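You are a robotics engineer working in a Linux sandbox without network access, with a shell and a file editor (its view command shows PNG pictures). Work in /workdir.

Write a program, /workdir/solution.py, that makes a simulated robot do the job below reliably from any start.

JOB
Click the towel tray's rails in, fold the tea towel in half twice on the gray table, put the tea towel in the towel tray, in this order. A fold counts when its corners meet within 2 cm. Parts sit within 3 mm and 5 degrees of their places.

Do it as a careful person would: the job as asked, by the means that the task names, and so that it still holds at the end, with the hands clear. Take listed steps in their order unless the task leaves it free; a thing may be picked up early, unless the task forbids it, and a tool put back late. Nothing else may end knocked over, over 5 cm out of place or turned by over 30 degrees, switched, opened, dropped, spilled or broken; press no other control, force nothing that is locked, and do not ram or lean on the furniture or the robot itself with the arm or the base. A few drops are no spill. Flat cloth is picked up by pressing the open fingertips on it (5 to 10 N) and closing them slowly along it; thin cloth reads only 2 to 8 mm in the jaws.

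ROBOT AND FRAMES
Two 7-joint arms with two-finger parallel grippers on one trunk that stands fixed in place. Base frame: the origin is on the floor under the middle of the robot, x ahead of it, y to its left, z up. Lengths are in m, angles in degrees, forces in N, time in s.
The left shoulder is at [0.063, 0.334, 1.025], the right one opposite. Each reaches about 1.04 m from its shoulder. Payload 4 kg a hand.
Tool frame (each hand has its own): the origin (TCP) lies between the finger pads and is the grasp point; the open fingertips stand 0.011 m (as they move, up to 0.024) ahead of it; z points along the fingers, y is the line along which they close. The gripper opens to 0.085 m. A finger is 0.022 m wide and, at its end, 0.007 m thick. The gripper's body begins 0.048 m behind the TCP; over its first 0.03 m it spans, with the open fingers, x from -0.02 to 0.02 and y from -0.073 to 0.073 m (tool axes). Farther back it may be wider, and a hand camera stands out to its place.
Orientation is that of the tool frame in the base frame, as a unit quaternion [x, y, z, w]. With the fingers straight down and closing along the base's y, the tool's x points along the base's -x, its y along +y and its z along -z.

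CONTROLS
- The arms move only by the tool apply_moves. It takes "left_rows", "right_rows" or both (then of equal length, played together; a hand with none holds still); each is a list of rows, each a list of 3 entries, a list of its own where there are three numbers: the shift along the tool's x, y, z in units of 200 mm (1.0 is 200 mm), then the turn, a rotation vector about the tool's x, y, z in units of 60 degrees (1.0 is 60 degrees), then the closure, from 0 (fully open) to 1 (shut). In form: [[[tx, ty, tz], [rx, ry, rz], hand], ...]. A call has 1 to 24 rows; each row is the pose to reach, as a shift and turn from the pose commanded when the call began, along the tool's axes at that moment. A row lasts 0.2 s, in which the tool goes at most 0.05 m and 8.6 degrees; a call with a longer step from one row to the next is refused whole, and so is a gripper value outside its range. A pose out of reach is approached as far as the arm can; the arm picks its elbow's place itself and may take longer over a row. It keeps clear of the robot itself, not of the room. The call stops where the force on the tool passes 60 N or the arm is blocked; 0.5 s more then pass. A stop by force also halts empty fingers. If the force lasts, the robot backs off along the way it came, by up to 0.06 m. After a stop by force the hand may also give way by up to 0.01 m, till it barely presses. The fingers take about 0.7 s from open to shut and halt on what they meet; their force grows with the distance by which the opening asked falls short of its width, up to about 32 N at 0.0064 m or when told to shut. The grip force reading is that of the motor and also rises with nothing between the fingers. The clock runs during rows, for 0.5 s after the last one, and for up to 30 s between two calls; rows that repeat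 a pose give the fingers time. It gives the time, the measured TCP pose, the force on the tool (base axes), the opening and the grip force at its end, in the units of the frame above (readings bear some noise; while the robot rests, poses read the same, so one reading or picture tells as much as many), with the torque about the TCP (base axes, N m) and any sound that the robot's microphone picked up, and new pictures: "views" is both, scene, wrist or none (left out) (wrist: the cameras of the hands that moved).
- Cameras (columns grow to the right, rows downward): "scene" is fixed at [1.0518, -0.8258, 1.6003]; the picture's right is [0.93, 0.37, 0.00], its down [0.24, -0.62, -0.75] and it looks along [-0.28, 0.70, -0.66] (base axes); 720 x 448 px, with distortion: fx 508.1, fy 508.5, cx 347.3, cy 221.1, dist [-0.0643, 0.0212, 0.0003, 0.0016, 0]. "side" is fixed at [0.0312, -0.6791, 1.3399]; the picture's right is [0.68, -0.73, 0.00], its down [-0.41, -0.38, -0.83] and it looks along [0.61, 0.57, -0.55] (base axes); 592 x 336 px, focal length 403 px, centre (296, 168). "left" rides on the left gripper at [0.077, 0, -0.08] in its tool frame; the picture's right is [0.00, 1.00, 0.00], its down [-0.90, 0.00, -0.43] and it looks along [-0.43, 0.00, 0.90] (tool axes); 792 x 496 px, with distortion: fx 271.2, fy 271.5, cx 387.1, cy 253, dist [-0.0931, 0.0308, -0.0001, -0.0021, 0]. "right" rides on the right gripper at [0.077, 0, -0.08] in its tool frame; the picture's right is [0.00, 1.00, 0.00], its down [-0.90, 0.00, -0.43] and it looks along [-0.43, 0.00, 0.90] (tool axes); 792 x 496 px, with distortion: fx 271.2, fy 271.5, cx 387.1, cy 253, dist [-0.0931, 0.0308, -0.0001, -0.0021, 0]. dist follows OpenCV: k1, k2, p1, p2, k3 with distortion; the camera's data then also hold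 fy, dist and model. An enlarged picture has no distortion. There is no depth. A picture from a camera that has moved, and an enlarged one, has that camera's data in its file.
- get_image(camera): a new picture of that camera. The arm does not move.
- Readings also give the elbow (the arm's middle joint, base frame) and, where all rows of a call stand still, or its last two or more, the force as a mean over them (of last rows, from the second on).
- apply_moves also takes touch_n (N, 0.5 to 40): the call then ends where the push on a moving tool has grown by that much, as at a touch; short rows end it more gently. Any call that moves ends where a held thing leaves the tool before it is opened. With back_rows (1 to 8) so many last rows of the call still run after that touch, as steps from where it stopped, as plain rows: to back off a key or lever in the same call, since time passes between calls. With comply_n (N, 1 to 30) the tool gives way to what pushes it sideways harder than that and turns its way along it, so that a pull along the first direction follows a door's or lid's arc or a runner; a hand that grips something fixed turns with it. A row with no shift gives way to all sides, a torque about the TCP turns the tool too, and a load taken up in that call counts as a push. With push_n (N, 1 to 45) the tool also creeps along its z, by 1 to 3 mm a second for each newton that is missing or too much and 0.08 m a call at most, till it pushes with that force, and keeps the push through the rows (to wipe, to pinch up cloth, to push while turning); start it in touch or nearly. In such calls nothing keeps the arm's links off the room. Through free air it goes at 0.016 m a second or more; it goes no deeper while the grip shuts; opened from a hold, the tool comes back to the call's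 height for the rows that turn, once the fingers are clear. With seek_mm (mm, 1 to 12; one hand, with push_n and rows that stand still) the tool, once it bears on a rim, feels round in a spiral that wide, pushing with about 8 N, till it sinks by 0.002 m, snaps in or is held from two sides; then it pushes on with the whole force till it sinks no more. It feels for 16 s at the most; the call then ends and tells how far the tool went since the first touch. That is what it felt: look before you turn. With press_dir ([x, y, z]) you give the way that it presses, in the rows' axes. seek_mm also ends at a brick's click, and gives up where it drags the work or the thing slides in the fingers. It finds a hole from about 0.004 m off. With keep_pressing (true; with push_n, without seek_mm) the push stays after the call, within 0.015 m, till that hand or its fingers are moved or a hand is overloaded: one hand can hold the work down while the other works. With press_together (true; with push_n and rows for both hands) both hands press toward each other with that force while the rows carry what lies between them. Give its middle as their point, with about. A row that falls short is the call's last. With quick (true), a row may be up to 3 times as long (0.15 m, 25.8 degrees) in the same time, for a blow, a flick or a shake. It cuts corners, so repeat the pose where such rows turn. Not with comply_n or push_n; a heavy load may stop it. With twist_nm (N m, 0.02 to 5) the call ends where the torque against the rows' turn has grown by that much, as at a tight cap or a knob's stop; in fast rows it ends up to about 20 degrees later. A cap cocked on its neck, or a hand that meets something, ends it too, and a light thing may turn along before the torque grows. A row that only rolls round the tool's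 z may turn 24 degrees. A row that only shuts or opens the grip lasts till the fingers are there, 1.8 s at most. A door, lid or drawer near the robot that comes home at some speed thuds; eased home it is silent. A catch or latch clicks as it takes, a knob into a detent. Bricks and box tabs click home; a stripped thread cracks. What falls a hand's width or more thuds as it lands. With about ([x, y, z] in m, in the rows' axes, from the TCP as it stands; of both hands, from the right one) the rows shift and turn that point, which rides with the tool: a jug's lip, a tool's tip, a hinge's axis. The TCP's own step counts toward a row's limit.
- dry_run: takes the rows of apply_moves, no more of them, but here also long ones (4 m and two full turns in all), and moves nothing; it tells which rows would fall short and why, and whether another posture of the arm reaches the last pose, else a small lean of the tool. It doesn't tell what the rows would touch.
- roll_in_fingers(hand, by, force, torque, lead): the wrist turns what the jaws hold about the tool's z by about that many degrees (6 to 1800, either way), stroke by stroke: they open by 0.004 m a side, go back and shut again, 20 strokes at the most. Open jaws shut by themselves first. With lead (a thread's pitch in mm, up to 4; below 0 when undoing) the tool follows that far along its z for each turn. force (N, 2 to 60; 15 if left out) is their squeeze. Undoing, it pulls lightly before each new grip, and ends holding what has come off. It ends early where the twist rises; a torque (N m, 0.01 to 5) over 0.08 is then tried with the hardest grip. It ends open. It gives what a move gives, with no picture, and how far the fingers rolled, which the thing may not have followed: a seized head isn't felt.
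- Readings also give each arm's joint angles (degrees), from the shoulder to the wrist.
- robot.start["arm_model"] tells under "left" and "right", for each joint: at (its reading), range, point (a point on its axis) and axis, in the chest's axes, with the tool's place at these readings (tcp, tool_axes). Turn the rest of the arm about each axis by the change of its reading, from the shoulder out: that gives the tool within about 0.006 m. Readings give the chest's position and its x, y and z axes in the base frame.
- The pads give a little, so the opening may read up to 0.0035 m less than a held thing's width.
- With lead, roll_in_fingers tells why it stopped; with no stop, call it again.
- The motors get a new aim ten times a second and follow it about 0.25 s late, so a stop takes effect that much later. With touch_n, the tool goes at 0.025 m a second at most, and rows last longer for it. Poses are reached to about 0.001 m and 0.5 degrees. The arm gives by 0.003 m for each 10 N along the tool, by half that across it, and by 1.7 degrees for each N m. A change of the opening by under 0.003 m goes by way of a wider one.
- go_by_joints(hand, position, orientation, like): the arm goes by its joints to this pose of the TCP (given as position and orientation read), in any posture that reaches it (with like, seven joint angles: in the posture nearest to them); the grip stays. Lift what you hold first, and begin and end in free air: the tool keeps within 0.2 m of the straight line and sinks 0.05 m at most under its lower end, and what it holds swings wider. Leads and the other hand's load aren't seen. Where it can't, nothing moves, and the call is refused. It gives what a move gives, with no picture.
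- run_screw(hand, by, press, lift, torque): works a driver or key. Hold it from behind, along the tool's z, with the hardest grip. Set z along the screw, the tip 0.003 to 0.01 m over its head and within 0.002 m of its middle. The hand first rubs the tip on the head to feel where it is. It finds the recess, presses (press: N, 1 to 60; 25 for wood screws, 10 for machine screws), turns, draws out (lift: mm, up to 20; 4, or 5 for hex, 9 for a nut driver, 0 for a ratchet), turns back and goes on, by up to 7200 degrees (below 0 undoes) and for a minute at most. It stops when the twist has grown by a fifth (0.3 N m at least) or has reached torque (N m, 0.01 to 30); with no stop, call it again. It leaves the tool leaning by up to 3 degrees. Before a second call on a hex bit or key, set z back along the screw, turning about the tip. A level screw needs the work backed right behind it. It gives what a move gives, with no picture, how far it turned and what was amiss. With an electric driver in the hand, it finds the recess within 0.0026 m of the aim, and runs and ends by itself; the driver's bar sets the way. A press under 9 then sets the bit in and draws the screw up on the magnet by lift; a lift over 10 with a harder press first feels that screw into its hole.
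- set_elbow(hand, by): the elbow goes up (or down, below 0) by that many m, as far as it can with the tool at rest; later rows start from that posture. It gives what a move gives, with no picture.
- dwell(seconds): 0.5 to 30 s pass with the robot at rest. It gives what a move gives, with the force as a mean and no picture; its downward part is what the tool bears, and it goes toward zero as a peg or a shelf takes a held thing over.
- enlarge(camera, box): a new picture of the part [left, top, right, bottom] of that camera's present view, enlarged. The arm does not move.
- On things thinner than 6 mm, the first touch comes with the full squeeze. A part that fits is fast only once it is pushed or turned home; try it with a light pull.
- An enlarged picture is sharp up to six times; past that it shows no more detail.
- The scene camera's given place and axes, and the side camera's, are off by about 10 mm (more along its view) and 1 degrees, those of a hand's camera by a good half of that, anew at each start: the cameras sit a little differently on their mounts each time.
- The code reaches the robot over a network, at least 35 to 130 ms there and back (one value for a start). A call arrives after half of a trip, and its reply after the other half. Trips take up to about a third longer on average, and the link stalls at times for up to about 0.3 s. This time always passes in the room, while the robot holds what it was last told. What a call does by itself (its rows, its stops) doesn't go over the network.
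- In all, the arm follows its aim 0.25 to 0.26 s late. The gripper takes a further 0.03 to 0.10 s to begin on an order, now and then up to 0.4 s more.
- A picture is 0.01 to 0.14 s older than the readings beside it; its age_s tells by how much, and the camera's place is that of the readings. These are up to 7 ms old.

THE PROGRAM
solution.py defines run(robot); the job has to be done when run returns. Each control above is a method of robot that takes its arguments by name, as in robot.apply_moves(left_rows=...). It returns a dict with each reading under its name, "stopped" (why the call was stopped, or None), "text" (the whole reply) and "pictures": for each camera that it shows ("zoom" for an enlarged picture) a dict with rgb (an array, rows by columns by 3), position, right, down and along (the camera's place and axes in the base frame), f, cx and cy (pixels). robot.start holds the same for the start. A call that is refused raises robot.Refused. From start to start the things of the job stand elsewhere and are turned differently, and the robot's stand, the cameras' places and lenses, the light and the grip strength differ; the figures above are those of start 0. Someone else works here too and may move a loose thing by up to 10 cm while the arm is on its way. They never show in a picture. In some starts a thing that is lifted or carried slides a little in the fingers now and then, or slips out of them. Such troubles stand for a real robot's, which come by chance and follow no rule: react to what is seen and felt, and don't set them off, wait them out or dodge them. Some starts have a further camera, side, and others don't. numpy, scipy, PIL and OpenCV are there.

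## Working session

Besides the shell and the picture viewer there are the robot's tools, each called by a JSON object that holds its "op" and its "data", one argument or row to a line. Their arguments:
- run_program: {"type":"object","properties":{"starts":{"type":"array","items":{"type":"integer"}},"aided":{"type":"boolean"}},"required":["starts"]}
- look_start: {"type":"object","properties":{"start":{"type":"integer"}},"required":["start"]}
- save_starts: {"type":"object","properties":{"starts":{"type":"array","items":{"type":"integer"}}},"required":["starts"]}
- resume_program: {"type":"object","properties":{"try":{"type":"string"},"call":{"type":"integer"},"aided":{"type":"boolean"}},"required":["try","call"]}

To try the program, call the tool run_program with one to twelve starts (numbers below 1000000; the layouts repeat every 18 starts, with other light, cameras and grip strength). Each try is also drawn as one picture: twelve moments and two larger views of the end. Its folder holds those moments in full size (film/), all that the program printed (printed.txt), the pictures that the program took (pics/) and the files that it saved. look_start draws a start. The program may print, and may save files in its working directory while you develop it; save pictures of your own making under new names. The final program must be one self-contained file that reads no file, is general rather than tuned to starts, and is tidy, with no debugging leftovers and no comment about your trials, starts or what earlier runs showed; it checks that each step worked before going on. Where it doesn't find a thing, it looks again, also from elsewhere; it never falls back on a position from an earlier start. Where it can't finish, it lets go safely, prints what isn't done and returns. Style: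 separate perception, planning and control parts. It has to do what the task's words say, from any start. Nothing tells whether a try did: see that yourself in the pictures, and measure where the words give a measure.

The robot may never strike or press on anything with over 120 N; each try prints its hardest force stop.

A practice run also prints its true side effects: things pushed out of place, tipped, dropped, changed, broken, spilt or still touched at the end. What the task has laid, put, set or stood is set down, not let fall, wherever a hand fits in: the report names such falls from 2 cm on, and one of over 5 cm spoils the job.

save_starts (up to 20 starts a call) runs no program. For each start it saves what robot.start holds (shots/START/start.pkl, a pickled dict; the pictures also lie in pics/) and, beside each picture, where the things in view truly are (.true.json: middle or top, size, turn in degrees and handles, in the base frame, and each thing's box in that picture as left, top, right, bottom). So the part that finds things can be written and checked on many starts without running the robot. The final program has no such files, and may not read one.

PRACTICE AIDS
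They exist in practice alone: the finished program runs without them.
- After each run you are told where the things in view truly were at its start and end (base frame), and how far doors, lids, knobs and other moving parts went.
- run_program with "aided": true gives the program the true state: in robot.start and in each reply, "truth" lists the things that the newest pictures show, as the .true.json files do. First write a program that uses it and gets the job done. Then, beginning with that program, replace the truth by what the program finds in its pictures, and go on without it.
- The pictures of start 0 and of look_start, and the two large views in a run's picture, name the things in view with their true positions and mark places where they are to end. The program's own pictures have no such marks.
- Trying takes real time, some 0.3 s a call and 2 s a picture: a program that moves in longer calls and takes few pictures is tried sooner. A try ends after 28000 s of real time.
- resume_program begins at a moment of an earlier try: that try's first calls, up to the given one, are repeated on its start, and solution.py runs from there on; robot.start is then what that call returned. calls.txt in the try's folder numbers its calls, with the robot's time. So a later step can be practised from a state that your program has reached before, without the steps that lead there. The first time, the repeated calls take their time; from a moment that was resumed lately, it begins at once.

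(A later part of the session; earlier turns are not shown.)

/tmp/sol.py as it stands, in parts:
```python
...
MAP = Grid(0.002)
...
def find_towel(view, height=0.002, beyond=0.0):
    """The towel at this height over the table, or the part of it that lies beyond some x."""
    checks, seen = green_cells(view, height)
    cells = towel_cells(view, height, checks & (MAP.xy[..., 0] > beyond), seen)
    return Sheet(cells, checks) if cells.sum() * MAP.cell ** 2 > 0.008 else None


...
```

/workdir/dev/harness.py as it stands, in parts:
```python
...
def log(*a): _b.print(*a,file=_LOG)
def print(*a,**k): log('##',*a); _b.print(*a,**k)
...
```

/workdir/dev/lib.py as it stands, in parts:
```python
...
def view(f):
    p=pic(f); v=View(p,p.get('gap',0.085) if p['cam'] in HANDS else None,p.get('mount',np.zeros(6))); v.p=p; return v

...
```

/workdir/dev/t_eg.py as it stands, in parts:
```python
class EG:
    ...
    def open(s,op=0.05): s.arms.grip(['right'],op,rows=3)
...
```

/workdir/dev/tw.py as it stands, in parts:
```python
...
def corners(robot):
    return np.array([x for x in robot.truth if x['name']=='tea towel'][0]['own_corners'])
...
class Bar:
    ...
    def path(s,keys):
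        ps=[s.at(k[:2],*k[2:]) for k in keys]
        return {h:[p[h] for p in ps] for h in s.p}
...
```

```bash
cd /workdir && cat src/40_plan.py && cat src/70_bench.py
```

```text
# ---------------------------------------------------------------------------------------------
# Planning
# ---------------------------------------------------------------------------------------------

HANDS = ("left", "right")
SHOULDER = {"left": np.array([0.06, 0.332, 1.025]), "right": np.array([0.06, -0.332, 1.025])}
WRIST_REACH = (0.27, 0.722)
UPPER_ARM, FOREARM, WRIST_TO_TCP = 0.42, 0.315, 0.31
TIP = 0.024
FINGER_HALF_WIDTH = 0.011
FULL_OPENING = 0.085
CAMERA_IN_TOOL = np.array([0.077, 0.0, -0.08])


@dataclass(frozen=True)
class Pose:
    position: np.ndarray
    axes: np.ndarray

    def moved(self, shift):
        return Pose(self.position + shift, self.axes)

    def raised(self, height):
        return self.moved(height * UP)

    def turned(self, pivot, axis_yaw, angle):
        """The pose turned about a level axis through a point."""
        turn = turning(angle * np.append(heading(axis_yaw), 0))
        return Pose(pivot + turn @ (self.position - pivot), turn @ self.axes)

    def swung(self, xy, angle):
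        """The pose turned about the upright axis through a place."""
        turn, pivot = turning(angle * UP), above(xy, 0)
        return Pose(pivot + turn @ (self.position - pivot), turn @ self.axes)

    def backed(self, distance):
        return self.moved(-distance * self.axes[:, 2])

    def point(self, local):
        return self.position + np.asarray(local) @ self.axes.T

    def turn_to(self, other):
        """The rotation vector, in this pose's axes, that leads to the other pose."""
        return Rotation.from_matrix(self.axes.T @ other.axes).as_rotvec(degrees=True)

    def toward(self, other, share):
        return Pose(self.position + share * (other.position - self.position),
                    self.axes @ turning(share * self.turn_to(other)))


def turning(rotation_vector):
    return Rotation.from_rotvec(rotation_vector, degrees=True).as_matrix()


def hand_axes(yaw, lean=0.0, toward=None):
    """Fingers down with the camera on the side `yaw`, then leaned so that they point to the side `toward`."""
    toward = yaw if toward is None else toward
    return turning(lean * np.append(heading(toward - 90), 0)) @ turning(yaw * UP) @ np.diag([1.0, -1.0, -1.0])


def within_reach(hand, pose, spare=0.0):
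    stretch = norm(pose.point([0, 0, -WRIST_TO_TCP]) - SHOULDER[hand])
    return WRIST_REACH[0] <= stretch <= WRIST_REACH[1] - spare


def camera_over(xy, height, axes):
    """The pose that holds the hand's camera at this height over a place."""
    return Pose(above(xy, height) - axes @ CAMERA_IN_TOOL, axes)


def hand_hull(pose, opening):
    """Points on the outside of the knuckles, the camera and the wrist."""
    knuckle = 0.062 + 0.13 * opening
    return pose.point([[x, side * y, z] for side in (-1, 1) for x, y, z in (
        (0.02, knuckle, -0.048), (-0.02, knuckle, -0.048), (0.1, 0.03, -0.075), (0.06, 0.03, -0.06),
        (-0.06, 0.03, -0.11), (0.08, 0.05, -0.16), (-0.05, 0.05, -0.16), (0.05, 0.06, -0.33), (-0.05, 0.06, -0.33))])


def elbow_circle(hand, pose):
    """The middle and radius of the circle on which the elbow can lie, and its upward and outward directions."""
    arm = pose.point([0, 0, -WRIST_TO_TCP]) - SHOULDER[hand]
    line, stretch = unit(arm), norm(arm)
    ahead = min((UPPER_ARM ** 2 - FOREARM ** 2 + stretch ** 2) / (2 * stretch), UPPER_ARM)
    upward = unit(UP - line[2] * line)
    outward = np.cross(upward, line) * np.sign(SHOULDER[hand][1])
    return SHOULDER[hand] + ahead * line, np.sqrt(UPPER_ARM ** 2 - ahead ** 2), np.array([upward, outward])


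def elbow_at(hand, pose, swing=0.0):
    middle, radius, directions = elbow_circle(hand, pose)
    return middle + radius * heading(swing) @ directions


def elbow_swing(hand, pose, elbow):
    """How far the elbow has swung from straight up: outward above zero, inward below."""
    middle, _, directions = elbow_circle(hand, pose)
    return angle_of(directions @ (elbow - middle))


def arm_spheres(hand, pose):
    """Centres and radii of spheres that hold the hand and the arm, with the elbow up."""
    parts = np.array([(0, 0, 0.005, 0.02), (0, 0.04, -0.05, 0.03), (0, -0.04, -0.05, 0.03), (0.075, 0, -0.08, 0.035),
                      (-0.01, 0, -0.11, 0.055), (0.015, 0, -0.17, 0.065), (0, 0, -0.24, 0.05), (0, 0, -0.31, 0.055)])
    wrist, elbow = pose.point([0, 0, -WRIST_TO_TCP]), elbow_at(hand, pose)
    links = np.vstack([np.linspace(wrist, elbow, 6), np.linspace(elbow, SHOULDER[hand], 6)])
    return np.vstack([pose.point(parts[:, :3]), links]), np.append(parts[:, 3], np.full(len(links), 0.06))


def clearance(poses):
    """The room between the two arms."""
    (left, left_radii), (right, right_radii) = (arm_spheres(hand, poses[hand]) for hand in HANDS)
    return (norm(left[:, None] - right) - left_radii[:, None] - right_radii).min()


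def usable(hand, pose, table, opening=0.0, spare=0.0):
    """Whether the arm reaches this pose without winding up its wrist or meeting the wall."""
    twist = wrap(angle_of(pose.axes[:, 1]) + 90 - angle_of(pose.position - SHOULDER[hand]))
    return within_reach(hand, pose, spare) and abs(twist) < 135 and hand_hull(pose, opening)[:, 1].max() < table.wall


def viewing_pose(hand, xy, height, table=None, yaw=0.0):
    """A pose whose camera looks down on a place, from as nearly above it as the arm and the wall allow."""
    xy = np.array([max(xy[0], 0.47), xy[1]])
    outward = angle_of(xy - SHOULDER[hand][:2])
    for shortfall in np.arange(0, 0.4, 0.01):
        axes = turning(min(200 * shortfall, 15) * np.append(heading(outward - 90), 0)) @ hand_axes(yaw, 18)
        pose = camera_over(xy - shortfall * heading(outward), height, axes)
        if table is not None:
            pose = pose.moved([0, min(0, table.wall - 0.02 - hand_hull(pose, FULL_OPENING)[:, 1].max()), 0])
        if within_reach(hand, pose, 0.01):
            break
    return pose


def parking_pose(hand):
    return Pose(np.array([0.58, 0.33 if hand == "left" else -0.42, 1.04]), hand_axes(0, 25))


def sideways_pose(hand):
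    """Where a hand waits with its fingers level, one above the other."""
    side = np.sign(SHOULDER[hand][1])
    return Pose(np.array([0.72, 0.2 * side, 1.08]), turning([0, -82, 0]) @ hand_axes(-90 * side, 35))


@dataclass(frozen=True)
class RailGrip:
    """How a hand holds a rail: where along it, leaning along it, and rolled away from the wall at the pick."""
    hand: str
    yaw: float
    shift: float
    lean: float
    roll: float
    opening: float

    def pose(self, rail):
        height = 0.038 if stands(rail) else 0.025 + 0.004 * abs(np.sin(np.radians(self.lean)))
        return Pose(above(rail.at(self.shift), rail.foot + height), hand_axes(rail.yaw, self.lean))

    def pick_pose(self, rail):
        pose = self.pose(replace(rail, yaw=self.yaw))
        return pose.turned(above(rail.xy, rail.foot), self.yaw, self.roll).turned(rail.centre, rail.yaw - 90, rail.slope)

    def poses_at(self, place, table):
        """The usable poses that put the rail at this place, either way round, least twisted first."""
        yaws = sorted((wrap(place.yaw), wrap(place.yaw + 180)), key=lambda yaw: abs(yaw - wrap(self.yaw)))
        poses = [self.pose(replace(place, yaw=yaw)) for yaw in yaws]
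        return [pose for pose in poses if usable(self.hand, pose, table, self.opening)
                and within_reach(self.hand, pose.raised(0.05))]


def rail_grips(hand, rail, neighbours, table, shifts=(0, -0.02, 0.02, -0.04, 0.04, -0.07, 0.07)):
    """The ways for this hand to take a rail, plainest first."""
    grips = []
    for flip, shift, lean, roll, play in itertools.product(
            (0, 180), shifts, (0, 10, -10, 20, 30, 40), (0, 20, -20), (0.011, 0.007, 0.004)):
        if roll and (play < 0.01 or not stands(rail)):
            continue
        grip = RailGrip(hand, wrap(rail.yaw + flip), shift, lean, roll, 2 * (rail.half[1] + (0.014 if roll else play)))
        pose = grip.pick_pose(rail)
        fingers = pose.point([[x, side * (grip.opening / 2 + y), z] for x in (-0.012, 0.012) for side in (-1, 1)
                              for y in (0, 0.008) for z in (0, TIP)])
        room = min([other.distance(fingers).min() for other in neighbours if other.top > rail.foot + 0.005] + [0.006])
        if room > 0 and usable(hand, pose, table, grip.opening) and within_reach(hand, pose.raised(0.05)):
            cost = abs(lean) / 10 + 60 * abs(shift) + abs(roll) / 4 + abs(grip.yaw) / 150 - 150 * play - 600 * room
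            grips.append((cost, grip))
    return [grip for _, grip in sorted(grips, key=lambda entry: entry[0])]


def resting_places(length, occupied, table, near):
    """Free places where a rail can stand within the right hand's plain reach, roomiest first."""
    room = ndimage.distance_transform_edt(~occupied) * MAP.cell
    places = []
    for x, y, yaw in itertools.product(np.arange(0.05, 0.26, 0.015), np.arange(-0.26, 0.13, 0.02), range(-90, 90, 15)):
        place = rail_at([table.front + x, y], yaw, length)
        line = np.array([place.at(along) for along in np.linspace(-0.5, 0.5, 9) * length])
        free = min(room[MAP.index(line)].min(), room[MAP.index(place.xy)] - 0.015,
                   line[:, 0].min() - table.front + 0.005, 0.06)
        if free > 0.015 and within_reach("right", Pose(above(place.xy, 0.09), hand_axes(0)), 0.005):
            places.append((0.03 * norm(place.xy - near) - free, place))
    return [place for _, place in sorted(places, key=lambda entry: entry[0])]


def handover(grip, rail, heights, table):
    """How a rail that is held flat passes to the other hand, which then has it on edge.

    Both hands lean 45 degrees toward each other. Gives the rail's place, the taker's grip and both poses.
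    """
    def height_under(xy):
        return heights[Box(xy, 0, np.array([rail.half[0] + 0.02, 0.12]), 0, 0).distance(MAP.xy) < 0].max()

    xy = min((np.array([table.front + x, y]) for x in (0.08, 0.12) for y in np.arange(-0.12, 0.13, 0.03)),
             key=lambda xy: height_under(xy) + 0.1 * abs(xy[1]) - 0.1 * xy[0])
    level = height_under(xy) + 0.035
    knuckles = grip.shift - 0.07 * np.sin(np.radians(grip.lean))
    shift = min((shift for shift in np.arange(-0.08, 0.085, 0.005)
                 if min(abs(shift - grip.shift), abs(shift - knuckles)) > 0.052), key=lambda shift: abs(shift - 0.001))
    taker = RailGrip(other_hand(grip.hand), 0.0, shift, 0.0, 0.0, 0.045)
    flat = rail_at(xy, 0.0, rail.length, level - RAIL_THICKNESS / 2, standing=False)
    upright = rail_at(xy, 0.0, rail.length, level - RAIL_HEIGHT / 2)
    return upright, taker, {each.hand: each.pose(held).turned(held.centre, 0, -45 * np.sign(SHOULDER[each.hand][1]))
                            for each, held in ((grip, flat), (taker, upright))}


def edge_turned_up(grip):
    """The side of a rail, taken flat with this grip, that is on top after the handover."""
    return heading(grip.yaw - 90 * np.sign(SHOULDER[grip.hand][1]))


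def roomier_side(rail, heights, table):
    """The direction across a standing rail in which it can best be laid flat."""
    def crowding(side):
        line = np.array([rail.at(along, 0.045 * side) for along in np.linspace(-1, 1, 15) * rail.half[0]])
        return heights[MAP.index(line)].mean() + max(0, table.front + 0.05 - line[:, 0].mean())

    return min((-1, 1), key=crowding) * rail.axes[1]


def freeing_shift(rail, neighbours, table):
    """The shift that takes a hemmed-in rail farthest from its neighbours and the table's edges."""
    def room(shift):
        line = np.array([rail.at(along) for along in np.linspace(-1, 1, 15) * rail.half[0]]) + shift
        gaps = np.min([other.distance(line) for other in neighbours], axis=0)
        x, y = rail.xy + shift
        return (min(gaps[5:10].max(), x - table.front, table.back - 0.1 - x, table.left - 0.05 - y, y - table.right)
                + 3 * min(0, gaps.min() - rail.half[1]))

    return max((0.05 * heading(angle) for angle in range(0, 360, 20)), key=room)


def carrying_lift(start, goal, length, heights):
    """How far a rail must be lifted to pass over all that stands between two poses."""
    passed = np.zeros(heights.shape, bool)
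    for share in np.linspace(0, 1, 40):
        pose = start.toward(goal, share)
        along = heading(angle_of(pose.axes[:, 1]) + 90)
        passed[MAP.index(pose.position[:2] + np.outer(np.linspace(-0.7, 0.7, 30) * length, along))] = True
    return heights[ndimage.maximum_filter(passed, 15)].max() + 0.02


def drawn_in(hand, pose):
    """The pose, shifted toward the shoulder as far as is needed to reach it."""
    arm = pose.point([0, 0, -WRIST_TO_TCP]) - SHOULDER[hand]
    return pose.moved(-np.append(unit(arm[:2]), 0) * 1.05 * max(0, norm(arm) - WRIST_REACH[1]))


def swing(hand, start, goal):
    """Poses from start to goal that turn the wrist through its middle range and stay within reach."""
    yaws = [wrap(angle_of(pose.axes[:, 1]) + 90) for pose in (start, goal)]
    level = [Pose(pose.position, pose.axes @ turning(yaw * UP)) for pose, yaw in zip((start, goal), yaws)]
    poses = []
    for share in (0.25, 0.5, 0.75):
        pose = level[0].toward(level[1], share)
        poses.append(drawn_in(hand, Pose(pose.position, pose.axes @ turning(-np.interp(share, [0, 1], yaws) * UP))))
    return [start, *poses, goal]


def other_hand(hand):
    return HANDS[1 - HANDS.index(hand)]


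def shift_into_reach(seat):
    """How the tray must slide for the right hand to come straight down on this seat."""
    for pull in np.arange(0, 0.25, 0.01):
        if within_reach("right", Pose(above(seat.xy - [pull, 0], 0.1), hand_axes(0)), 0.006 if pull else 0.001):
            break
    return np.array([-pull, 0.0])


# ---------------------------------------------------------------------------------------------
# The job
# ---------------------------------------------------------------------------------------------

class Bench:
    """Takes the cameras round the table and keeps what they found."""

    FREE_HEIGHT = TABLE_Z + 0.11

    def __init__(self, arms):
        self.arms = arms
        self.table = None
        self.tray = None
        self.filled_seats = set()
        self.rails, self.strays = [], []
        self.missed = None
        self.failed_searches = 0
        self.cloth = np.zeros(MAP.xy.shape[:2], bool)

    def _routes(self, goals):
        """Paths over everything on the table, and the least room that they leave between the arms."""
        paths = {}
        for hand, goal in goals.items():
            start = self.arms.aim[hand]
            ends = [drawn_in(hand, pose.raised(max(0, self.FREE_HEIGHT - pose.position[2]))) for pose in (start, goal)]
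            paths[hand] = [*swing(hand, *ends), goal]
        rooms = [clearance({**self.arms.aim, **dict(zip(paths, poses))}) for poses in zip(*paths.values())]
        return paths, min(rooms[1:]) - min(0.04, clearance(self.arms.aim), rooms[-1] if len(goals) > 1 else 1)

    def mind_the_wall(self, hands):
        if "left" in hands and self.arms.elbow_swing("left") > 8:
            self.arms.raise_elbow("left")

    def travel(self, goals, opening=None, rest=0):
        """Take empty hands to their goals. An arm that would be in the way steps aside."""
        self.mind_the_wall(goals)
        paths, room = self._routes(goals)
        if room < -0.005:
            self.park(*(HANDS if len(goals) > 1 else [other_hand(*goals)]))
            paths, _ = self._routes(goals)
        self.arms.move(paths, step=0.045, opening=opening, rest=rest)

    def _stand_down(self):
        """Hands that work from the sides rise apart and go home by the joints, which keeps the elbows in."""
        arms = self.arms
        poses = {hand: arms.aim[hand] for hand in HANDS if arms.posture[hand] is arms.SIDEWAYS}
        if poses:
            arms.withdraw({hand: pose.moved([0, 0.02 * np.sign(SHOULDER[hand][1]), max(0, TABLE_Z + 0.14 - pose.position[2])])
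                           for hand, pose in poses.items()})
        for hand in poses:
            arms.assume(hand, sideways_pose(hand), arms.SIDEWAYS)
            arms.unwind(hand, parking_pose(hand))

    def park(self, *hands):
        self._stand_down()
        goals = {hand: parking_pose(hand) for hand in hands
                 if norm(self.arms.aim[hand].position - parking_pose(hand).position) > 0.02}
        if len(goals) == 1 and self._routes(goals)[1] < -0.005:
            goals = {hand: parking_pose(hand) for hand in HANDS}
        if goals:
            self.arms.move(self._routes(goals)[0], step=0.045)
        for hand, pose in goals.items():
            if self.arms.wound_up(hand):
                self.arms.unwind(hand, pose)

    def clear_hands(self):
        """Open the fingers a little and take both hands up and away, as far as that can be done."""
        for hand in HANDS:
            if self.arms.opening[hand] < 0.02:
                with suppress(Trouble):
                    self.arms.grip([hand], self.arms.gap(hand) + 0.024, rows=3)
        for hand in sorted(HANDS, key=lambda hand: -self.arms.aim[hand].position[2]):
            with suppress(Trouble):
                self.park(hand)

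    def come_down(self, places, opening, height=0.007):
        """Bring the fingertips to just over their places, given as (xy, axes)."""
        poses = {hand: touching(xy, height, axes, opening) for hand, (xy, axes) in places.items()}
        self.travel({hand: pose.raised(0.055) for hand, pose in poses.items()}, opening=opening)
        self.mind_the_wall(places)
        self.arms.move({hand: [pose.raised(0.006), pose] for hand, pose in poses.items()}, step=0.013)

    def drag(self, strokes, step=0.01, opening=0.0, height=0.007):
        """Press the fingertips on what lies at the strokes' starts and draw it along the table."""
        arms = self.arms
        self.come_down({hand: (start, axes) for hand, (start, _, axes) in strokes.items()}, opening, height)
        rows = min(18, 1 + int(max(norm(end - start) for start, end, _ in strokes.values()) / step))
        shares = [*np.zeros(5), *np.linspace(0, 1, rows + 1)]
        arms.press_along({hand: [(arms.aim[hand].moved(share * np.append(end - start, 0)), opening) for share in shares]
                          for hand, (start, end, _) in strokes.items()}, 5.5)
        arms.rise(strokes)

    def view_from(self, hand, pose):
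        self.travel({hand: pose}, opening=FULL_OPENING, rest=3)
        return self.arms.look(hand)

    def prepare(self):
        """Find the tray, learn from it how the hands' cameras sit, and find the table's edges."""
        for hand in HANDS:
            self.arms.unwind(hand, parking_pose(hand).moved([0, -0.08 if hand == "left" else 0, 0]))
        for _ in range(3):
            if self._calibrate():
                return
        raise Trouble("the tray could not be measured")

    def _calibrate(self):
        self.park("left")
        self.locate_tray(afresh=True)
        stations = {"right": [((-0.01, 0.14), 0), ((0, 0.12), 90), ((-0.02, 0), 0), ((0, -0.1), -90), ((-0.01, -0.14), 0)],
                    "left": [((-0.02, 0.3), 0), ((-0.02, 0.08), -80), ((-0.03, 0.1), 0)]}
        views = {}
        for hand, offsets in stations.items():
            views[hand] = [self.view_from(hand, viewing_pose(hand, self.tray.xy + offset, 0.265, yaw=yaw))
                           for offset, yaw in offsets]
            error, tray, misfit = find_mount_error(views[hand], self.tray, tray_known=hand == "left")
            if misfit > 0.0012 or norm(error[:3]) > 0.025:
                return False
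            self.arms.mount_error[hand] = error
            if hand == "right":
                self.tray = tray
                self.park(hand)
        self.table = find_table(views["right"] + views["left"], self.tray)
        return True

    def locate_tray(self, afresh=False):
        """Measure the tray from above; look for it from elsewhere if it is not where it was."""
        for attempt in range(5):
            if attempt or afresh:
                sight = self.arms.look("scene") if attempt < 2 else \
                    self.view_from("right", viewing_pose("right", np.array([0.66, 0.2 * attempt - 0.85]), 0.42))
                self.tray = find_tray(sight) or self.tray
            if self.tray is not None:
                view = self.view_from("right", viewing_pose("right", self.tray.xy - [0.01, 0], 0.28))
                rough = find_tray(view)
                if rough is not None:
                    centred = norm(rough.xy - self.tray.xy) < 0.04
                    self.tray, quality = measure_tray(view, rough, len(self.filled_seats) == 4)
                    if centred and (quality > 0.6 or afresh):
                        return view
        raise Trouble("the tray was not found")

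    def locate_tray_from_left(self):
        """Measure the assembled tray while the right hand is full."""
        for offset in ([-0.02, 0.28], [0.02, 0.22]):
            view = self.view_from("left", viewing_pose("left", self.tray.xy + offset, 0.36))
            tray, quality = measure_tray(view, find_tray(view) or self.tray, railed=True)
            if quality > 0.6:
                self.tray = tray
                self.park("left")
                return
        raise Trouble("the tray was not found")

    def survey(self):
        """Look over the whole table for the rails and the towel, from other places after a rail was overlooked."""
        self.park("left")
        views = [self.locate_tray()]
        shift = 0.035 * heading(140 * self.failed_searches) - [0.02, 0] if self.failed_searches else np.zeros(2)
        stations = {"right": [(0.68, self.tray.xy[1] + 0.2)],
                    "left": [(0.53, 0.06), (0.68, 0.0), (0.68, 0.2), (0.68, 0.37), (0.57, 0.33)]}
        for hand, places in stations.items():
            self.park(other_hand(hand))
            views += [self.view_from(hand, viewing_pose(hand, xy + shift, 0.33, self.table)) for xy in places]
        standing = find_standing_rails(views, self.table.area & (self.tray.distance(MAP.xy) > 0), self.fitted)
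        self.rails = [rail for rail in standing if not (self.missed and alongside(rail, self.missed))]
        self.missed = None
        self.strays = find_stray_rails(views, self.table.area, self.rails + self.fitted)
        del self.strays[max(0, 4 - len(self.rails + self.fitted)):]
        self.cloth = ndimage.binary_fill_holes(ndimage.binary_closing(
            MAP.carve(views, [ndimage.maximum_filter(view.greenness, 9) > 0.5 for view in views], [0.01]), iterations=4))

    def measure_strays(self):
        """Look at each fallen rail from both sides, to tell how high it lies."""
        measured = []
        for rough in self.strays:
            hand = "left" if rough.xy[1] > 0 else "right"
            self.park(other_hand(hand))
            views = [self.view_from(hand, viewing_pose(hand, rough.at(0, offset) - [0.03, 0], 0.28, self.table))
                     for offset in (-0.15, -0.05, 0.05, 0.15)]
            measured.append(measure_stray_rail(views, rough, self.rails_besides(rough)))
        self.strays = [rail for rail in measured if rail is not None]
        if not self.strays:
            raise Trouble("a fallen rail could not be measured")

    @property
    def fitted(self):
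        return [seats(self.tray)[index] for index in self.filled_seats]

    def rails_besides(self, rail):
        return [other for other in self.rails + self.strays + self.fitted if other is not rail]

    def forget(self, rail):
        self.rails, self.strays = ([other for other in rails if other is not rail] for rails in (self.rails, self.strays))

    def heights(self):
        """How high things stand on the map."""
        heights = np.where(self.cloth, 0.06, 0.0)
        for box in tray_solid(self.tray) + self.rails_besides(None):
            heights = np.maximum(heights, box.top * (box.distance(MAP.xy) < 0))
        return heights
```

```bash
cd /workdir && cat src/60_ctl.py && cat src/90_run.py && ls runs/109_start1101 | head -5 && head -60 runs/109_start1101/printed.txt | cut -c1-220; grep -n -i "slip\|left the\|thud" runs/109_start1101/log.txt | cut -c1-260 | head
```

```text
# ---------------------------------------------------------------------------------------------
# Control
# ---------------------------------------------------------------------------------------------

class Trouble(Exception):
    """A step did not work out."""


class Arms:
    """Moves the hands through poses given in the base frame, and reads their senses."""

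    ROWS_PER_CALL = 24
    ROW_TURN = 8.0
    RELAXED = {"left": [30, 15, 30, 100, 0, 40, 0], "right": [0, 15, 0, 100, 0, 40, 0]}
    SIDEWAYS = {hand: [-6, 34, 1, 112, 51, -60, 59] for hand in HANDS}

    def __init__(self, robot):
        self.robot = robot
        self.reading = robot.start
        self.aim = {hand: self.pose(hand) for hand in HANDS}
        self.opening = {hand: 0.0 if self.reading[f"{hand}_gripper_force"] > 5 else self.gap(hand) for hand in HANDS}
        self.mount_error = {hand: np.zeros(6) for hand in HANDS}
        self.posture = {hand: self.RELAXED for hand in HANDS}
        self.clicks = 0

    def pose(self, hand):
        return Pose(np.array(self.reading[f"{hand}_position"], float),
                    Rotation.from_quat(self.reading[f"{hand}_orientation"]).as_matrix())

    def gap(self, hand):
        return self.reading[f"{hand}_finger_gap"]

    def force(self, hand):
        return np.array(self.reading[f"{hand}_force"], float)

    def elbow_swing(self, hand):
        return elbow_swing(hand, self.pose(hand), np.array(self.reading[f"{hand}_elbow"], float))

    def wound_up(self, hand):
        return np.abs(np.subtract(self.reading[f"{hand}_joint angles"], self.RELAXED[hand])[::2]).max() > 30

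    def _call(self, control, **arguments):
        try:
            reply = getattr(self.robot, control)(**arguments)
        except self.robot.Refused as refusal:
            raise Trouble(f"the robot refused a call ({refusal})") from refusal
        self.clicks += "snap" in reply["text"]
        return reply

    def look(self, camera, masked=True):
        picture = self._call("get_image", camera=camera)["pictures"][camera]
        if camera not in HANDS:
            return View(picture)
        return View(picture, self.gap(camera) if masked else None, self.mount_error[camera])

    def assume(self, hand, pose, posture, tries=3):
        """Go to a pose by the joints, ending as near as can be to the joint angles of a posture."""
        try:
            self.reading = self._call(
                "go_by_joints", hand=hand, position=pose.position.tolist(),
                orientation=Rotation.from_matrix(pose.axes).as_quat().tolist(), like=posture[hand])
        except Trouble:
            if tries == 1:
                raise
            self.move({hand: [drawn_in(hand, self.aim[hand].raised(0.01))]})
            self.assume(hand, pose, posture, tries - 1)
        self.aim[hand], self.posture[hand] = self.pose(hand), posture

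    def unwind(self, hand, pose):
        self.assume(hand, pose, self.RELAXED)

    def raise_elbow(self, hand):
        self.reading = self._call("set_elbow", hand=hand, by=0.2)

    def play(self, tracks, **options):
        """Run (pose, opening) rows for one or both hands. Tells whether they all ran to their end."""
        for first in range(0, len(next(iter(tracks.values()))), self.ROWS_PER_CALL):
            parts = {hand: track[first:first + self.ROWS_PER_CALL] for hand, track in tracks.items()}
            rows = {f"{hand}_rows": [self._row(hand, *step) for step in part] for hand, part in parts.items()}
            self.reading = self._call("apply_moves", **rows, **options)
            cut_short = bool(self.reading["stopped"]) or "out of reach" in self.reading["text"]
            for hand, part in parts.items():
                self.aim[hand], self.opening[hand] = part[-1]
                if cut_short or "push_n" in options or "comply_n" in options:
                    self.aim[hand] = self._aim_under_load(hand)
            if cut_short:
                return False
        return True

    def _row(self, hand, pose, opening):
        aim = self.aim[hand]
        return [((pose.position - aim.position) @ aim.axes / 0.2).tolist(), (aim.turn_to(pose) / 60).tolist(),
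                float(np.clip(1 - opening / FULL_OPENING, 0, 1))]

    def _aim_under_load(self, hand):
        """The commanded pose, told from the measured one and from how far the arm gives way."""
        pose, force = self.pose(hand), self.force(hand)
        return pose.moved(-pose.axes @ (force @ pose.axes * [1.5e-4, 1.5e-4, 3e-4])) if norm(force) > 2.5 else pose

    def try_move(self, paths, step=0.04, opening=None, rest=0, **options):
        """Lead the hands through their lists of poses in step, and hold still for `rest` rows."""
        tracks = {hand: [] for hand in paths}
        last = {hand: self.aim[hand] for hand in paths}
        for goals in zip(*paths.values()):
            count = max(max(norm(goal.position - last[hand].position) / step,
                            norm(last[hand].turn_to(goal)) / self.ROW_TURN) for hand, goal in zip(paths, goals))
            count = max(1, int(np.ceil(count)))
            for hand, goal in zip(paths, goals):
                width = self.opening[hand] if opening is None else opening
                tracks[hand] += [(last[hand].toward(goal, (row + 1) / count), width) for row in range(count)]
                last[hand] = goal
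        return self.play({hand: track + track[-1:] * rest for hand, track in tracks.items()}, **options)

    def move(self, paths, **options):
        if not self.try_move(paths, **options):
            raise Trouble(self.reading["stopped"] or "a pose was out of reach")

    def place(self, hand, *poses, **options):
        """Move one hand and take out what it misses its last pose by."""
        self.move({hand: poses}, rest=2, **options)
        for _ in range(2):
            self.aim[hand] = self.pose(hand)
            if norm(self.aim[hand].position - poses[-1].position) < 0.0004 \
                    and norm(self.aim[hand].turn_to(poses[-1])) < 0.15:
                break
            self.move({hand: poses[-1:]}, rest=1)

    def grip(self, hands, opening, rows=1, rest=0, **options):
        """Take the fingers to this opening, spread over so many rows."""
        return self.play({hand: [(self.aim[hand], width) for width in
                                 [*np.linspace(self.opening[hand], opening, rows + 1)[1:], *[opening] * rest]]
                          for hand in hands}, **options)

    def press_along(self, tracks, force, **options):
        """Run rows while pushing down with this force."""
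        down = unit(sum(-UP @ self.aim[hand].axes for hand in tracks))
        return self.play(tracks, push_n=force, press_dir=down.tolist(), **options)

    def press(self, hand, force, rows, **options):
        return self.press_along({hand: [(self.aim[hand], self.opening[hand])] * rows}, force, **options)

    def withdraw(self, goals):
        """Take empty hands out of the work. Cloth that slides off the fingers, or the other arm, may halt them once."""
        if not self.try_move({hand: [drawn_in(hand, goal)] for hand, goal in goals.items()}, step=0.02):
            apart = 0.03 * ("other arm" in self.reading["text"])
            self.move({hand: [drawn_in(hand, goal.moved([0, apart * np.sign(SHOULDER[hand][1]), 0]))]
                       for hand, goal in goals.items()}, step=0.02)

    def rise(self, hands, height=0.05):
        self.withdraw({hand: self.aim[hand].raised(height) for hand in hands})


def run(robot):
    bench = Bench(Arms(robot))
    left_to_do = "the rails are not all clicked in, and the towel is neither folded nor in the tray"
    try:
        bench.prepare()
        TrayAssembly(bench).run()
        left_to_do = "the rails are in, but the towel does not lie folded twice in the tray"
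        TowelFolding(bench).run()
        print("Done: the rails are clicked in and the towel lies in the tray, folded twice.")
    except Trouble as trouble:
        print(f"Not done: {left_to_do} ({trouble}).")
    bench.clear_hands()
calls.txt
film
film.png
log.txt
p004_scene.pkl
Rails: stopped in row 23 (right hand): the held thing left the tool; the commanded pose is now the measured one; looking again.
Rails: stopped in row 7 (right hand): the held thing left the tool; the commanded pose is now the measured one; looking again.
Rails: stopped in row 12 (right hand): the held thing left the tool; the commanded pose is now the measured one; looking again.
Rails: stopped in row 2 (right hand): the held thing left the tool; the commanded pose is now the measured one; looking again.
Rails: stopped in row 7 (left hand): the held thing left the tool; the commanded pose is now the measured one; looking again.
Rails: a rail was not found; looking again.
Rails: a rail was not found; looking again.
Rails: a rail was not found; looking again.
Rails: a rail was not found; looking again.
Rails: a rail was not found; looking again.
Rails: a rail was not found; looking again.
Rails: a rail was not found; looking again.
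Rails: a rail was not found; looking again.
Rails: a rail was not found; looking again.
Rails: a rail was not found; looking again.
Rails: a rail was not found; looking again.
Rails: a rail was not found; looking again.
Rails: a rail was not found; looking again.
Not done: the rails are not all clicked in, and the towel is neither folded nor in the tray (only 3 of the 4 rails are in).
122:121 t=231/189  R [0.7235,-0.364,0.8579] F[-0.4,-2.1,0.7] g0.0 J[0,58,9,45,-8,76,96] ['stopped in row 23 (right hand): the held thing left the tool; the commanded pose is now the measured one']
123:## Rails: stopped in row 23 (right hand): the held thing left the tool; the commanded pose is now the measured one; looking again.
160:157 t=292/240  R [0.714,-0.3203,0.814] F[-0.1,-2.8,-0.4] g0.0 J[-4,60,-13,51,13,69,81] ['stopped in row 7 (right hand): the held thing left the tool; the commanded pose is now the measured one']
161:## Rails: stopped in row 7 (right hand): the held thing left the tool; the commanded pose is now the measured one; looking again.
206:201 t=380/334  R [0.7116,-0.3019,0.8129] F[0.6,1.2,-0.1] g0.0003 J[6,59,11,53,-10,68,31] ['stopped in row 12 (right hand): the held thing left the tool; the commanded pose is now the measured one']
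207:## Rails: stopped in row 12 (right hand): the held thing left the tool; the commanded pose is now the measured one; looking again.
249:241 t=445/391  R [0.6162,-0.0119,0.8493] F[0.3,-0.5,-0.4] g0.0001 J[3,53,-11,80,-48,49,22] ['stopped in row 2 (right hand): the held thing left the tool; the commanded pose is now the measured one']
250:## Rails: stopped in row 2 (right hand): the held thing left the tool; the commanded pose is now the measured one; looking again.
400:389 t=700/631  L [0.6529,0.3539,0.8578] F[-0.2,-3.0,-0.7] g0.0 J[18,50,22,70,3,62,-2] ['heard: thud', 'stopped in row 7 (left hand): the held thing left the tool; the commanded pose is now the measured one']
401:## Rails: stopped in row 7 (left hand): the held thing left the tool; the commanded pose is now the measured one; looking again.
```

```bash
cd /workdir && sed -n 385,402p runs/109_start1101/log.txt | cut -c1-300; ls runs/109_start1101 | grep -E "p3[6-9]" ; cat raw; cat dev/harness.py | head -80
```

```text
374 t=676/606  R [0.5374,-0.449,0.9195] F[0.4,-0.3,0.6] g0.0851 J[4,23,29,108,-30,37,43] 
375 get_image right 
376 t=678/609  R [0.5795,-0.42,1.0396] F[0.0,0.5,-0.1] g0.0851 J[12,15,32,97,-21,47,29] 
377 t=681/611  R [0.5802,-0.4196,1.0394] F[0.2,0.2,-0.1] g0.0851 J[-12,14,0,96,-7,45,17] 
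378 t=684/613  L [0.6075,0.4022,0.9011] F[1.0,-0.4,0.3] g0.085 J[-4,30,7,98,-13,35,23] 
379 get_image left 
380 t=686/617  L [0.6076,0.4022,0.9011] F[-0.3,-0.7,-0.4] g0.0394 J[-4,30,7,98,-13,35,23] 
381 t=688/619  L [0.6534,0.4374,0.8211] F[-0.4,1.1,-0.2] g0.0394 J[11,52,23,73,2,54,4] 
382 t=689/620  L [0.6533,0.4374,0.8105] F[0.0,0.0,-0.5] g0.0394 J[11,53,22,73,2,53,3] 
383 t=690/621  L [0.6534,0.4361,0.811] F[0.6,-0.3,-0.3] g0.0394 J[11,53,22,73,2,53,3] 
384 t=692/622 {'touch_n': 4} L [0.6536,0.4359,0.7754] F[-0.6,-0.6,0.6] g0.0394 J[11,56,22,74,1,50,2] 
385 t=694/623  L [0.6537,0.4359,0.7759] F[0.2,0.2,0.3] g0.0394 J[11,56,22,74,1,50,2] 
386 t=694/624  L [0.6529,0.4371,0.7759] F[0.7,0.0,0.0] g0.0394 J[11,56,22,74,1,49,2] 
387 t=695/624  L [0.6527,0.4358,0.7759] F[-0.4,-0.3,-0.1] g0.0394 J[11,56,22,74,1,49,2] 
388 t=697/626  L [0.6532,0.4359,0.7758] F[1.0,0.1,-1.3] g0.012 J[11,56,22,75,1,49,2] 
389 t=700/631  L [0.6529,0.3539,0.8578] F[-0.2,-3.0,-0.7] g0.0 J[18,50,22,70,3,62,-2] ['heard: thud', 'stopped in row 7 (left hand): the held thing left the tool; the commanded pose is now the measured one']
## Rails: stopped in row 7 (left hand): the held thing left the tool; the commanded pose is now the measured one; looking again.
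390 t=702/632  L [0.6521,0.3588,0.8577] F[0.5,-0.1,-0.6] g0.0239 J[18,50,22,70,3,62,-2] 
p375_right.pkl
p379_left.pkl
p393_right.pkl
p395_right.pkl
p398_left.pkl
#!/usr/bin/env python
# raw cols width RUN:num,num : raw pictures
import sys; sys.path.insert(0,'/workdir/dev')
from lib import *
ims=[];names=[]
for a in sys.argv[3:]:
    r,ns=a.split(':')
    for n in ns.split(','):
        p=pic(glob.glob(f'/workdir/runs/{r}/p{int(n):03d}_*.pkl')[0]); ims.append(p['rgb'][:,:,::-1].copy()); names.append(f'{r[4:]}:{n}')
mo.mont(ims,int(sys.argv[1]),int(sys.argv[2]),'/workdir/v/m.png',names)

import time as _time, json as _json, builtins as _b
_LOG=open('log.txt','w',buffering=1); _T0=_time.time()
np.set_printoptions(precision=4,suppress=True,linewidth=200)
def log(*a): _b.print(*a,file=_LOG)
def print(*a,**k): log('##',*a); _b.print(*a,**k)
class Spy:
    def __init__(s,r): s._r=r; s.start=r.start; s.Refused=r.Refused; s.n=0; s.truth=r.start.get('truth'); s.npic=0
    def __getattr__(s,name):
        def call(**kw):
            try: rep=getattr(s._r,name)(**kw)
            except s._r.Refused as e: s.n+=1; log(s.n,name,'REFUSED',e); raise
            s.n+=1
            if name in('get_image','enlarge'):
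                import pickle
                p=dict(next(iter(rep['pictures'].values()))); p['cam']=kw['camera']; p['truth']=rep.get('truth')
                p['rgb']=cv2.imencode('.jpg',p['rgb'][:,:,::-1],[1,97,cv2.IMWRITE_JPEG_SAMPLING_FACTOR,cv2.IMWRITE_JPEG_SAMPLING_FACTOR_444])[1]
                p['mount']=_ARMS[0].mount_error.get(kw['camera'],np.zeros(6)) if _ARMS else np.zeros(6)
                if _ARMS and kw['camera'] in HANDS: p['gap']=_ARMS[0].gap(kw['camera']); q=_ARMS[0].pose(kw['camera']); p['tool']=(q.position,q.axes)
                pickle.dump(p,open(f"p{s.n:03d}_{kw['camera']}.pkl",'wb'))
                t=''
                if rep.get('truth'):
                    s.truth=rep['truth']
                    for x in s.truth:
                        if x['name']=='tea towel': t=f"towel {x['own_corners']} open {x['lies_open']} top {x['top_z']} "+str({k:v for k,v in x.items() if k not in ('name','centre','corners','own_corners','lies_open','top_z')} or '')
                if t==getattr(s,'_t',None): t=''
                else: s._t=t
                log(s.n,name,kw['camera'],t)
            elif 'time' in rep:
                hs=[h for h in HANDS if h+'_rows' in kw or kw.get('hand')==h]
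                o={k:v for k,v in kw.items() if not k.endswith('rows') and k not in('press_dir','position','orientation','like','hand')}
                ex=[l[:150] for l in rep['text'].split('\n') if not l.startswith(('left_','right_','chest','time','left joints','right joints','stops so'))]
                log(s.n,f"t={rep['time']:.0f}/{_time.time()-_T0:.0f}",o or '',' | '.join(f"{h[0].upper()} {rep[h+'_position']} F{rep[h+'_force']} g{rep[h+'_finger_gap']} J{[int(j) for j in rep[h+'_joint angles']]}".replace(', ',',') for h in hs),ex or '')
            return rep
        if name.startswith('_'): raise AttributeError(name)
        return call
_ARMS=[]
_ai=Arms.__init__
def _ai2(s,r): _ai(s,r); _ARMS[:]=[s]
Arms.__init__=_ai2
_bs=Bench.survey
def _bs2(s):
    _bs(s); import pickle
    pickle.dump((s.arms.mount_error,(s.table.front,s.table.left),(s.tray.xy,s.tray.yaw)),open('state.pkl','wb'))
    f=lambda r:f"({r.xy[0]:.3f},{r.xy[1]:.3f},{r.yaw:.0f},{r.length})"
    log('SURVEY',s.table,'tray',s.tray.xy,round(s.tray.yaw,1),s.filled_seats,'stand',*map(f,s.rails),'stray',*map(f,s.strays))
Bench.survey=_bs2
_TF=[]
_tf=TowelFolding.__init__
def _tf2(s,b): _tf(s,b); _TF[:]=[s]
TowelFolding.__init__=_tf2
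def FOLDS(): return {'_fold_lengthwise':0,'_turn_strip':1,'_fold_across':1}.get(getattr(_TF[0].step,'__name__',''),2)
_bite=TowelHandling.take_corners
def _bite2(s,sheet):
    try: return _bite(s,sheet)
    finally: s.arms.look('left'); log('JAWS',[s.arms.gap(h) for h in HANDS])
TowelHandling.take_corners=_bite2
_pat=TowelHandling.pat
def _pat2(s,xy):
    _pat(s,xy); s.arms.look('left'); log('JAWS pat')
TowelHandling.pat=_pat2
_tae=TowelHandling.take_at_edge
def _tae2(s,sheet):
    try: return _tae(s,sheet)
    finally: s.arms.look('right'); log('JAWS',s.arms.gap('right'))
TowelHandling.take_at_edge=_tae2

def _wrap(cls,name,after):
    f=getattr(cls,name)
    def g(s,*a,**k):
        r=f(s,*a,**k); after(s,r,*a,**k); return r
    g.__name__=name; setattr(cls,name,g)
_wrap(TowelHandling,'look',lambda s,sheet,*a,**k:log('sheet',FOLDS(),sheet.corners.round(3).tolist(),np.array([sheet.span(*p) for p in EDGES+DIAGONALS]).round(3),'rag %.3f'%sheet.raggedness()))
_wrap(TowelHandling,'far_end',lambda s,r:log('far',np.round(r,3).tolist()))
_wrap(Spreading,'next_strokes',lambda s,r,*a:log('pull',s.pulled[-1]))
_do=TowelFolding._drop_open
def _do2(s,sheet,end): log('pull sweep',end+1); _do(s,sheet,end)
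TowelFolding._drop_open=_do2
def _m(s,r,view):
    checks, seen = green_cells(view, 0.002)
```

```bash
cd /workdir && ./raw 2 700 109_start1101:379,398 && grep SURVEY runs/109_start1101/log.txt | head -1 | cut -c1-300; for r in runs/10[0-9]_* runs/09[5-9]_*; do grep -m1 SURVEY $r/log.txt 2>/dev/null | sed -E 's/.*front=([^,]*), left=([^)]*)\).*stand/\1 \2/' | sed "s|^|$r |" ; done | cut -c1-220 | head -5
```

```text
SURVEY Table(front=np.float64(0.496), left=np.float64(0.46499999999999997)) tray [ 0.7103 -0.4509] -0.0 set() stand (0.654,0.448,-2,0.28) (0.680,0.347,14,0.28) (0.661,-0.143,-12,0.2) (0.649,0.166,-29,0.2) stray
runs/101_start1012 np.float64(0.495) np.float64(0.566 (0.663,0.438,26,0.28) (0.662,0.303,-0,0.28) (0.651,0.545,-9,0.2) (0.635,-0.139,33,0.2) stray
runs/101_start1014 np.float64(0.495) np.float64(0.566 (0.740,0.464,-4,0.28) (0.692,0.346,-4,0.28) (0.657,0.509,3,0.2) (0.714,-0.130,-5,0.2) stray
runs/101_start1036 np.float64(0.496) np.float64(0.565 (0.753,0.423,-1,0.28) (0.684,0.317,5,0.28) (0.761,0.392,0,0.2) (0.757,-0.173,-5,0.2) stray
runs/101_start1051 np.float64(0.496) np.float64(0.46599999999999997 (0.693,0.395,12,0.28) (0.662,0.258,1,0.28) (0.650,0.322,6,0.2) (0.760,-0.230,-5,0.2) stray
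runs/101_start1058 np.float64(0.496) np.float64(0.565 (0.704,0.512,-2,0.28) (0.739,0.443,5,0.28) (0.655,0.288,26,0.2) (0.731,-0.119,-34,0.2) stray
```

View /workdir/v/m.png

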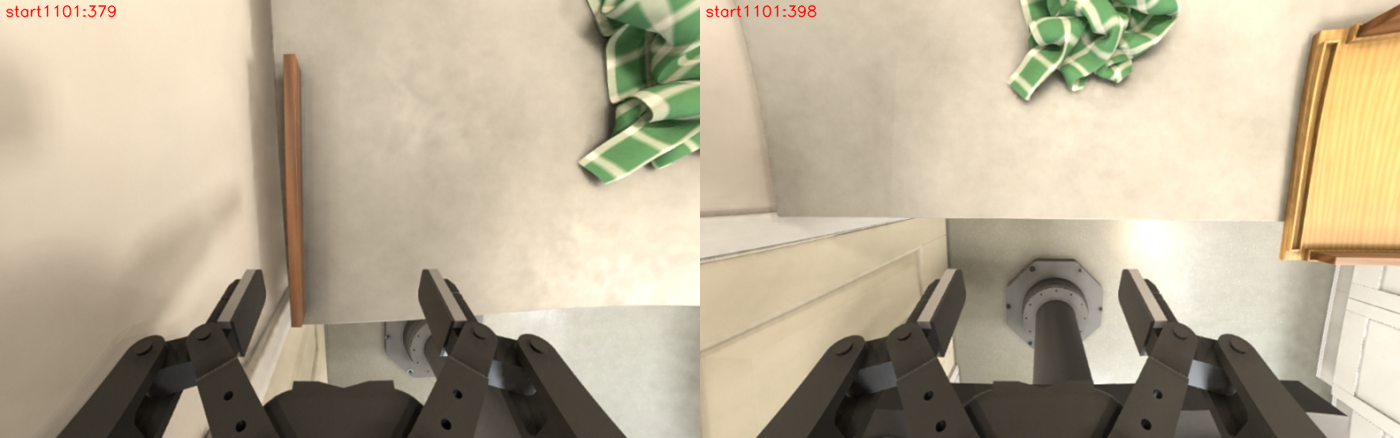

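```bash
cd /workdir && cp -r src src_v8 && cat > dev/reg3.py <<'EOF'
import sys,re,pickle; sys.path.insert(0,'/workdir/dev')
from lib import *
rows=[]
for r in sys.argv[1:]:
    L=open(f'runs/{r}/log.txt').read().split('\n')
    fi=[i for i,l in enumerate(L) if l.startswith('far ')]
    if not fi: continue
    j=fi[-1]; far=np.array(eval(L[j][4:]))*1000
    T=[(i,np.array(eval(re.search(r'towel (\[\[.*?\]\])',l).group(1)))*1000) for i,l in enumerate(L) if 'towel [[' in l]
    up=[t for i,t in T if i<j][-1]; aft=[t for i,t in T if i>j][0]
    o=np.argsort(up[:,2]); b=o[:2]; t=o[2:]
    ub=up[b].mean(0); bot=aft[b].mean(0); top=aft[t].mean(0)
    d=bot-top
    if abs(d[:2]).max()>30: continue
    G=[];Y=[];C=[]
    for q in (2,1):
        v=view(glob.glob(f'runs/{r}/p{int(L[j-q].split()[0]):03d}_*.pkl')[0]); v.clear[:]=True
        s=find_towel(v,beyond=v.p['tool'][0][0]+0.09)
        P=MAP.xy[s.checks&s.cells]; yl=P[:,1].max()
        G.append(np.sort(P[P[:,1]>yl-0.075][:,0])[-40:].mean()*1000)
        Q=P[P[:,0]>P[:,0].max()-0.05]
        Y.append(np.sort(Q[:,1])[-30:].mean()*1000); C.append(s.corners[3,1]*1000)
    row=[d[0],d[1],ub[0]-far[0],ub[0]-np.mean(G),np.mean(G)-far[0],ub[1]-far[1],ub[1]-Y[0],ub[1]-Y[1],ub[1]-C[0],ub[1]-C[1],Y[1]-far[1],C[1]-far[1]]
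    rows.append(row); print(f'{r:14}',*[f'{x:5.0f}' for x in row])
N='dx dy ub-fx ub-G G-fx ub-fy u-YL u-YR u-CL u-CR YR-fy CR-fy'.split()
print(' '*14,*[f'{n:>5}' for n in N])
A=np.array(rows); print('mean'.ljust(14),*[f'{x:5.1f}' for x in A.mean(0)]); print('sd'.ljust(14),*[f'{x:5.1f}' for x in A.std(0)])
for a,b in ((0,4),(1,10),(1,11)):
    p=np.polyfit(A[:,b],A[:,a],1); print(N[a],N[b],p.round(2),'resid',(A[:,a]-np.polyval(p,A[:,b])).std().round(1),'unit slope',(A[:,a]-A[:,b]).std().round(1))
EOF
python3 dev/reg3.py $(cd runs; ls -d 109_* 110_* 10[3-7]_start10* 2>/dev/null) 2>&1 | tail -45
```

```text
109_start1100    -10     4    -6     5   -11    82     4     0    -8    -3    82    86
109_start1102     -3     4    -0     8    -8    82     3    -0    -8    -5    82    87
109_start1103     -8     4    -2     7    -9    84     4     1    -1    -4    83    88
109_start1104      5     2     8    10    -2    83     2    -0   -11    -7    83    90
109_start1105      3    -2    -2     8   -10    80     1    -2    -5    -8    83    88
109_start1106     -4     2     3     6    -3    82     3    -0    -2    -5    82    87
109_start1107      8    -8     0     8    -8    78     3     1    -9    -7    77    85
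109_start1108      8     0     8    11    -4    81     2     1    -9    -6    80    87
109_start1115      1    -8    -2     4    -6    78     5     3     2    -6    76    85
109_start26       -0    -2     0     5    -5    80     8    -1    -6    -8    80    87
110_start1109     -6     3    -1     9   -10    82     1     0    -1    -5    82    88
                  dx    dy ub-fx  ub-G  G-fx ub-fy  u-YL  u-YR  u-CL  u-CR YR-fy CR-fy
mean            -0.6  -0.1   0.5   7.3  -6.8  81.2   3.4   0.3  -5.3  -5.8  80.9  87.0
sd               5.7   4.1   4.0   2.1   3.0   1.8   1.9   1.2   4.0   1.3   2.5   1.5
dx G-fx [1.   6.27] resid 4.8 unit slope 4.8
dy YR-fy [   1.46 -118.57] resid 1.9 unit slope 2.2
dy CR-fy [   1.71 -149.23] resid 3.2 unit slope 3.4
```

```bash
cd /workdir && R=$(cd runs; for r in 09* 10* 110*; do grep -q "^far " $r/log.txt 2>/dev/null && grep -q "towel \[\[" $r/log.txt && echo $r; done); echo $R | wc -w; python3 dev/reg3.py $R 2>&1 | tail -50
```

```text
32
095_start11       -8     2    -3     3    -6    83     4     2    -3    -4    81    87
095_start18       -9     0    -4     4    -8    82     2    -0    -9    -7    82    89
095_start19      -12     2    -2     4    -6    82    21     1     8    -7    81    88
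095_start20       -6    -2    -4     6   -11    82     1    -0    -2    -6    82    88
095_start24      -10     2    -2     6    -8    82     2     1    -7    -5    81    87
095_start27       -4     3    -2     5    -7    84    23     2     3    -5    82    89
095_start29        4     3     6     4     2    82     2     1   -12    -5    81    88
095_start31       -1    -2    -2     4    -5    80     3    -0    -8    -8    80    88
095_start9        -8     4    -4     5    -9    83    22     1     9    -4    82    87
101_start1012     -3    -2    -2     5    -7    79     4     0    -9    -8    79    87
101_start1014     -1    -0     1     8    -7    82     5     2    -7    -3    80    86
101_start1036     -4    -0    -2     4    -6    81    22     0     8    -8    81    89
101_start1051     -4    -0     2     7    -4    82    12    -0    -6    -6    82    88
101_start1058      0     2     2     5    -4    82     2     1    -0    -4    82    86
101_start1062     -6     2    -0     4    -5    82     3     1    -2    -4    81    86
101_start1074     -4    -0    -2     4    -6    82    10     2    -5    -6    80    88
101_start15       -2     1    -4     6    -9    82     3    -0   -11    -8    82    89
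101_start23       -6     4    -3     7   -10    84     3     1    -3    -3    83    87
101_start39        1     4     3     7    -4    84     2     1    -1    -6    83    89
102_start1061      6    -4     4     6    -2    78     2     0   -13    -6    78    85
109_start1100    -10     4    -6     5   -11    82     4     0    -8    -3    82    86
109_start1102     -3     4    -0     8    -8    82     3    -0    -8    -5    82    87
109_start1103     -8     4    -2     7    -9    84     4     1    -1    -4    83    88
109_start1104      5     2     8    10    -2    83     2    -0   -11    -7    83    90
109_start1105      3    -2    -2     8   -10    80     1    -2    -5    -8    83    88
109_start1106     -4     2     3     6    -3    82     3    -0    -2    -5    82    87
109_start1107      8    -8     0     8    -8    78     3     1    -9    -7    77    85
109_start1108      8     0     8    11    -4    81     2     1    -9    -6    80    87
109_start1115      1    -8    -2     4    -6    78     5     3     2    -6    76    85
109_start26       -0    -2     0     5    -5    80     8    -1    -6    -8    80    87
110_start1109     -6     3    -1     9   -10    82     1     0    -1    -5    82    88
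                  dx    dy ub-fx  ub-G  G-fx ub-fy  u-YL  u-YR  u-CL  u-CR YR-fy CR-fy
mean            -2.7   0.6  -0.4   5.9  -6.4  81.6   5.9   0.6  -4.0  -5.7  81.0  87.4
sd               5.2   3.0   3.4   1.9   2.9   1.6   6.6   1.0   5.7   1.5   1.8   1.3
dx G-fx [0.97 3.46] resid 4.4 unit slope 4.4
dy YR-fy [   1.39 -112.4 ] resid 1.8 unit slope 1.9
dy CR-fy [  1.   -86.76] resid 2.7 unit slope 2.7
```

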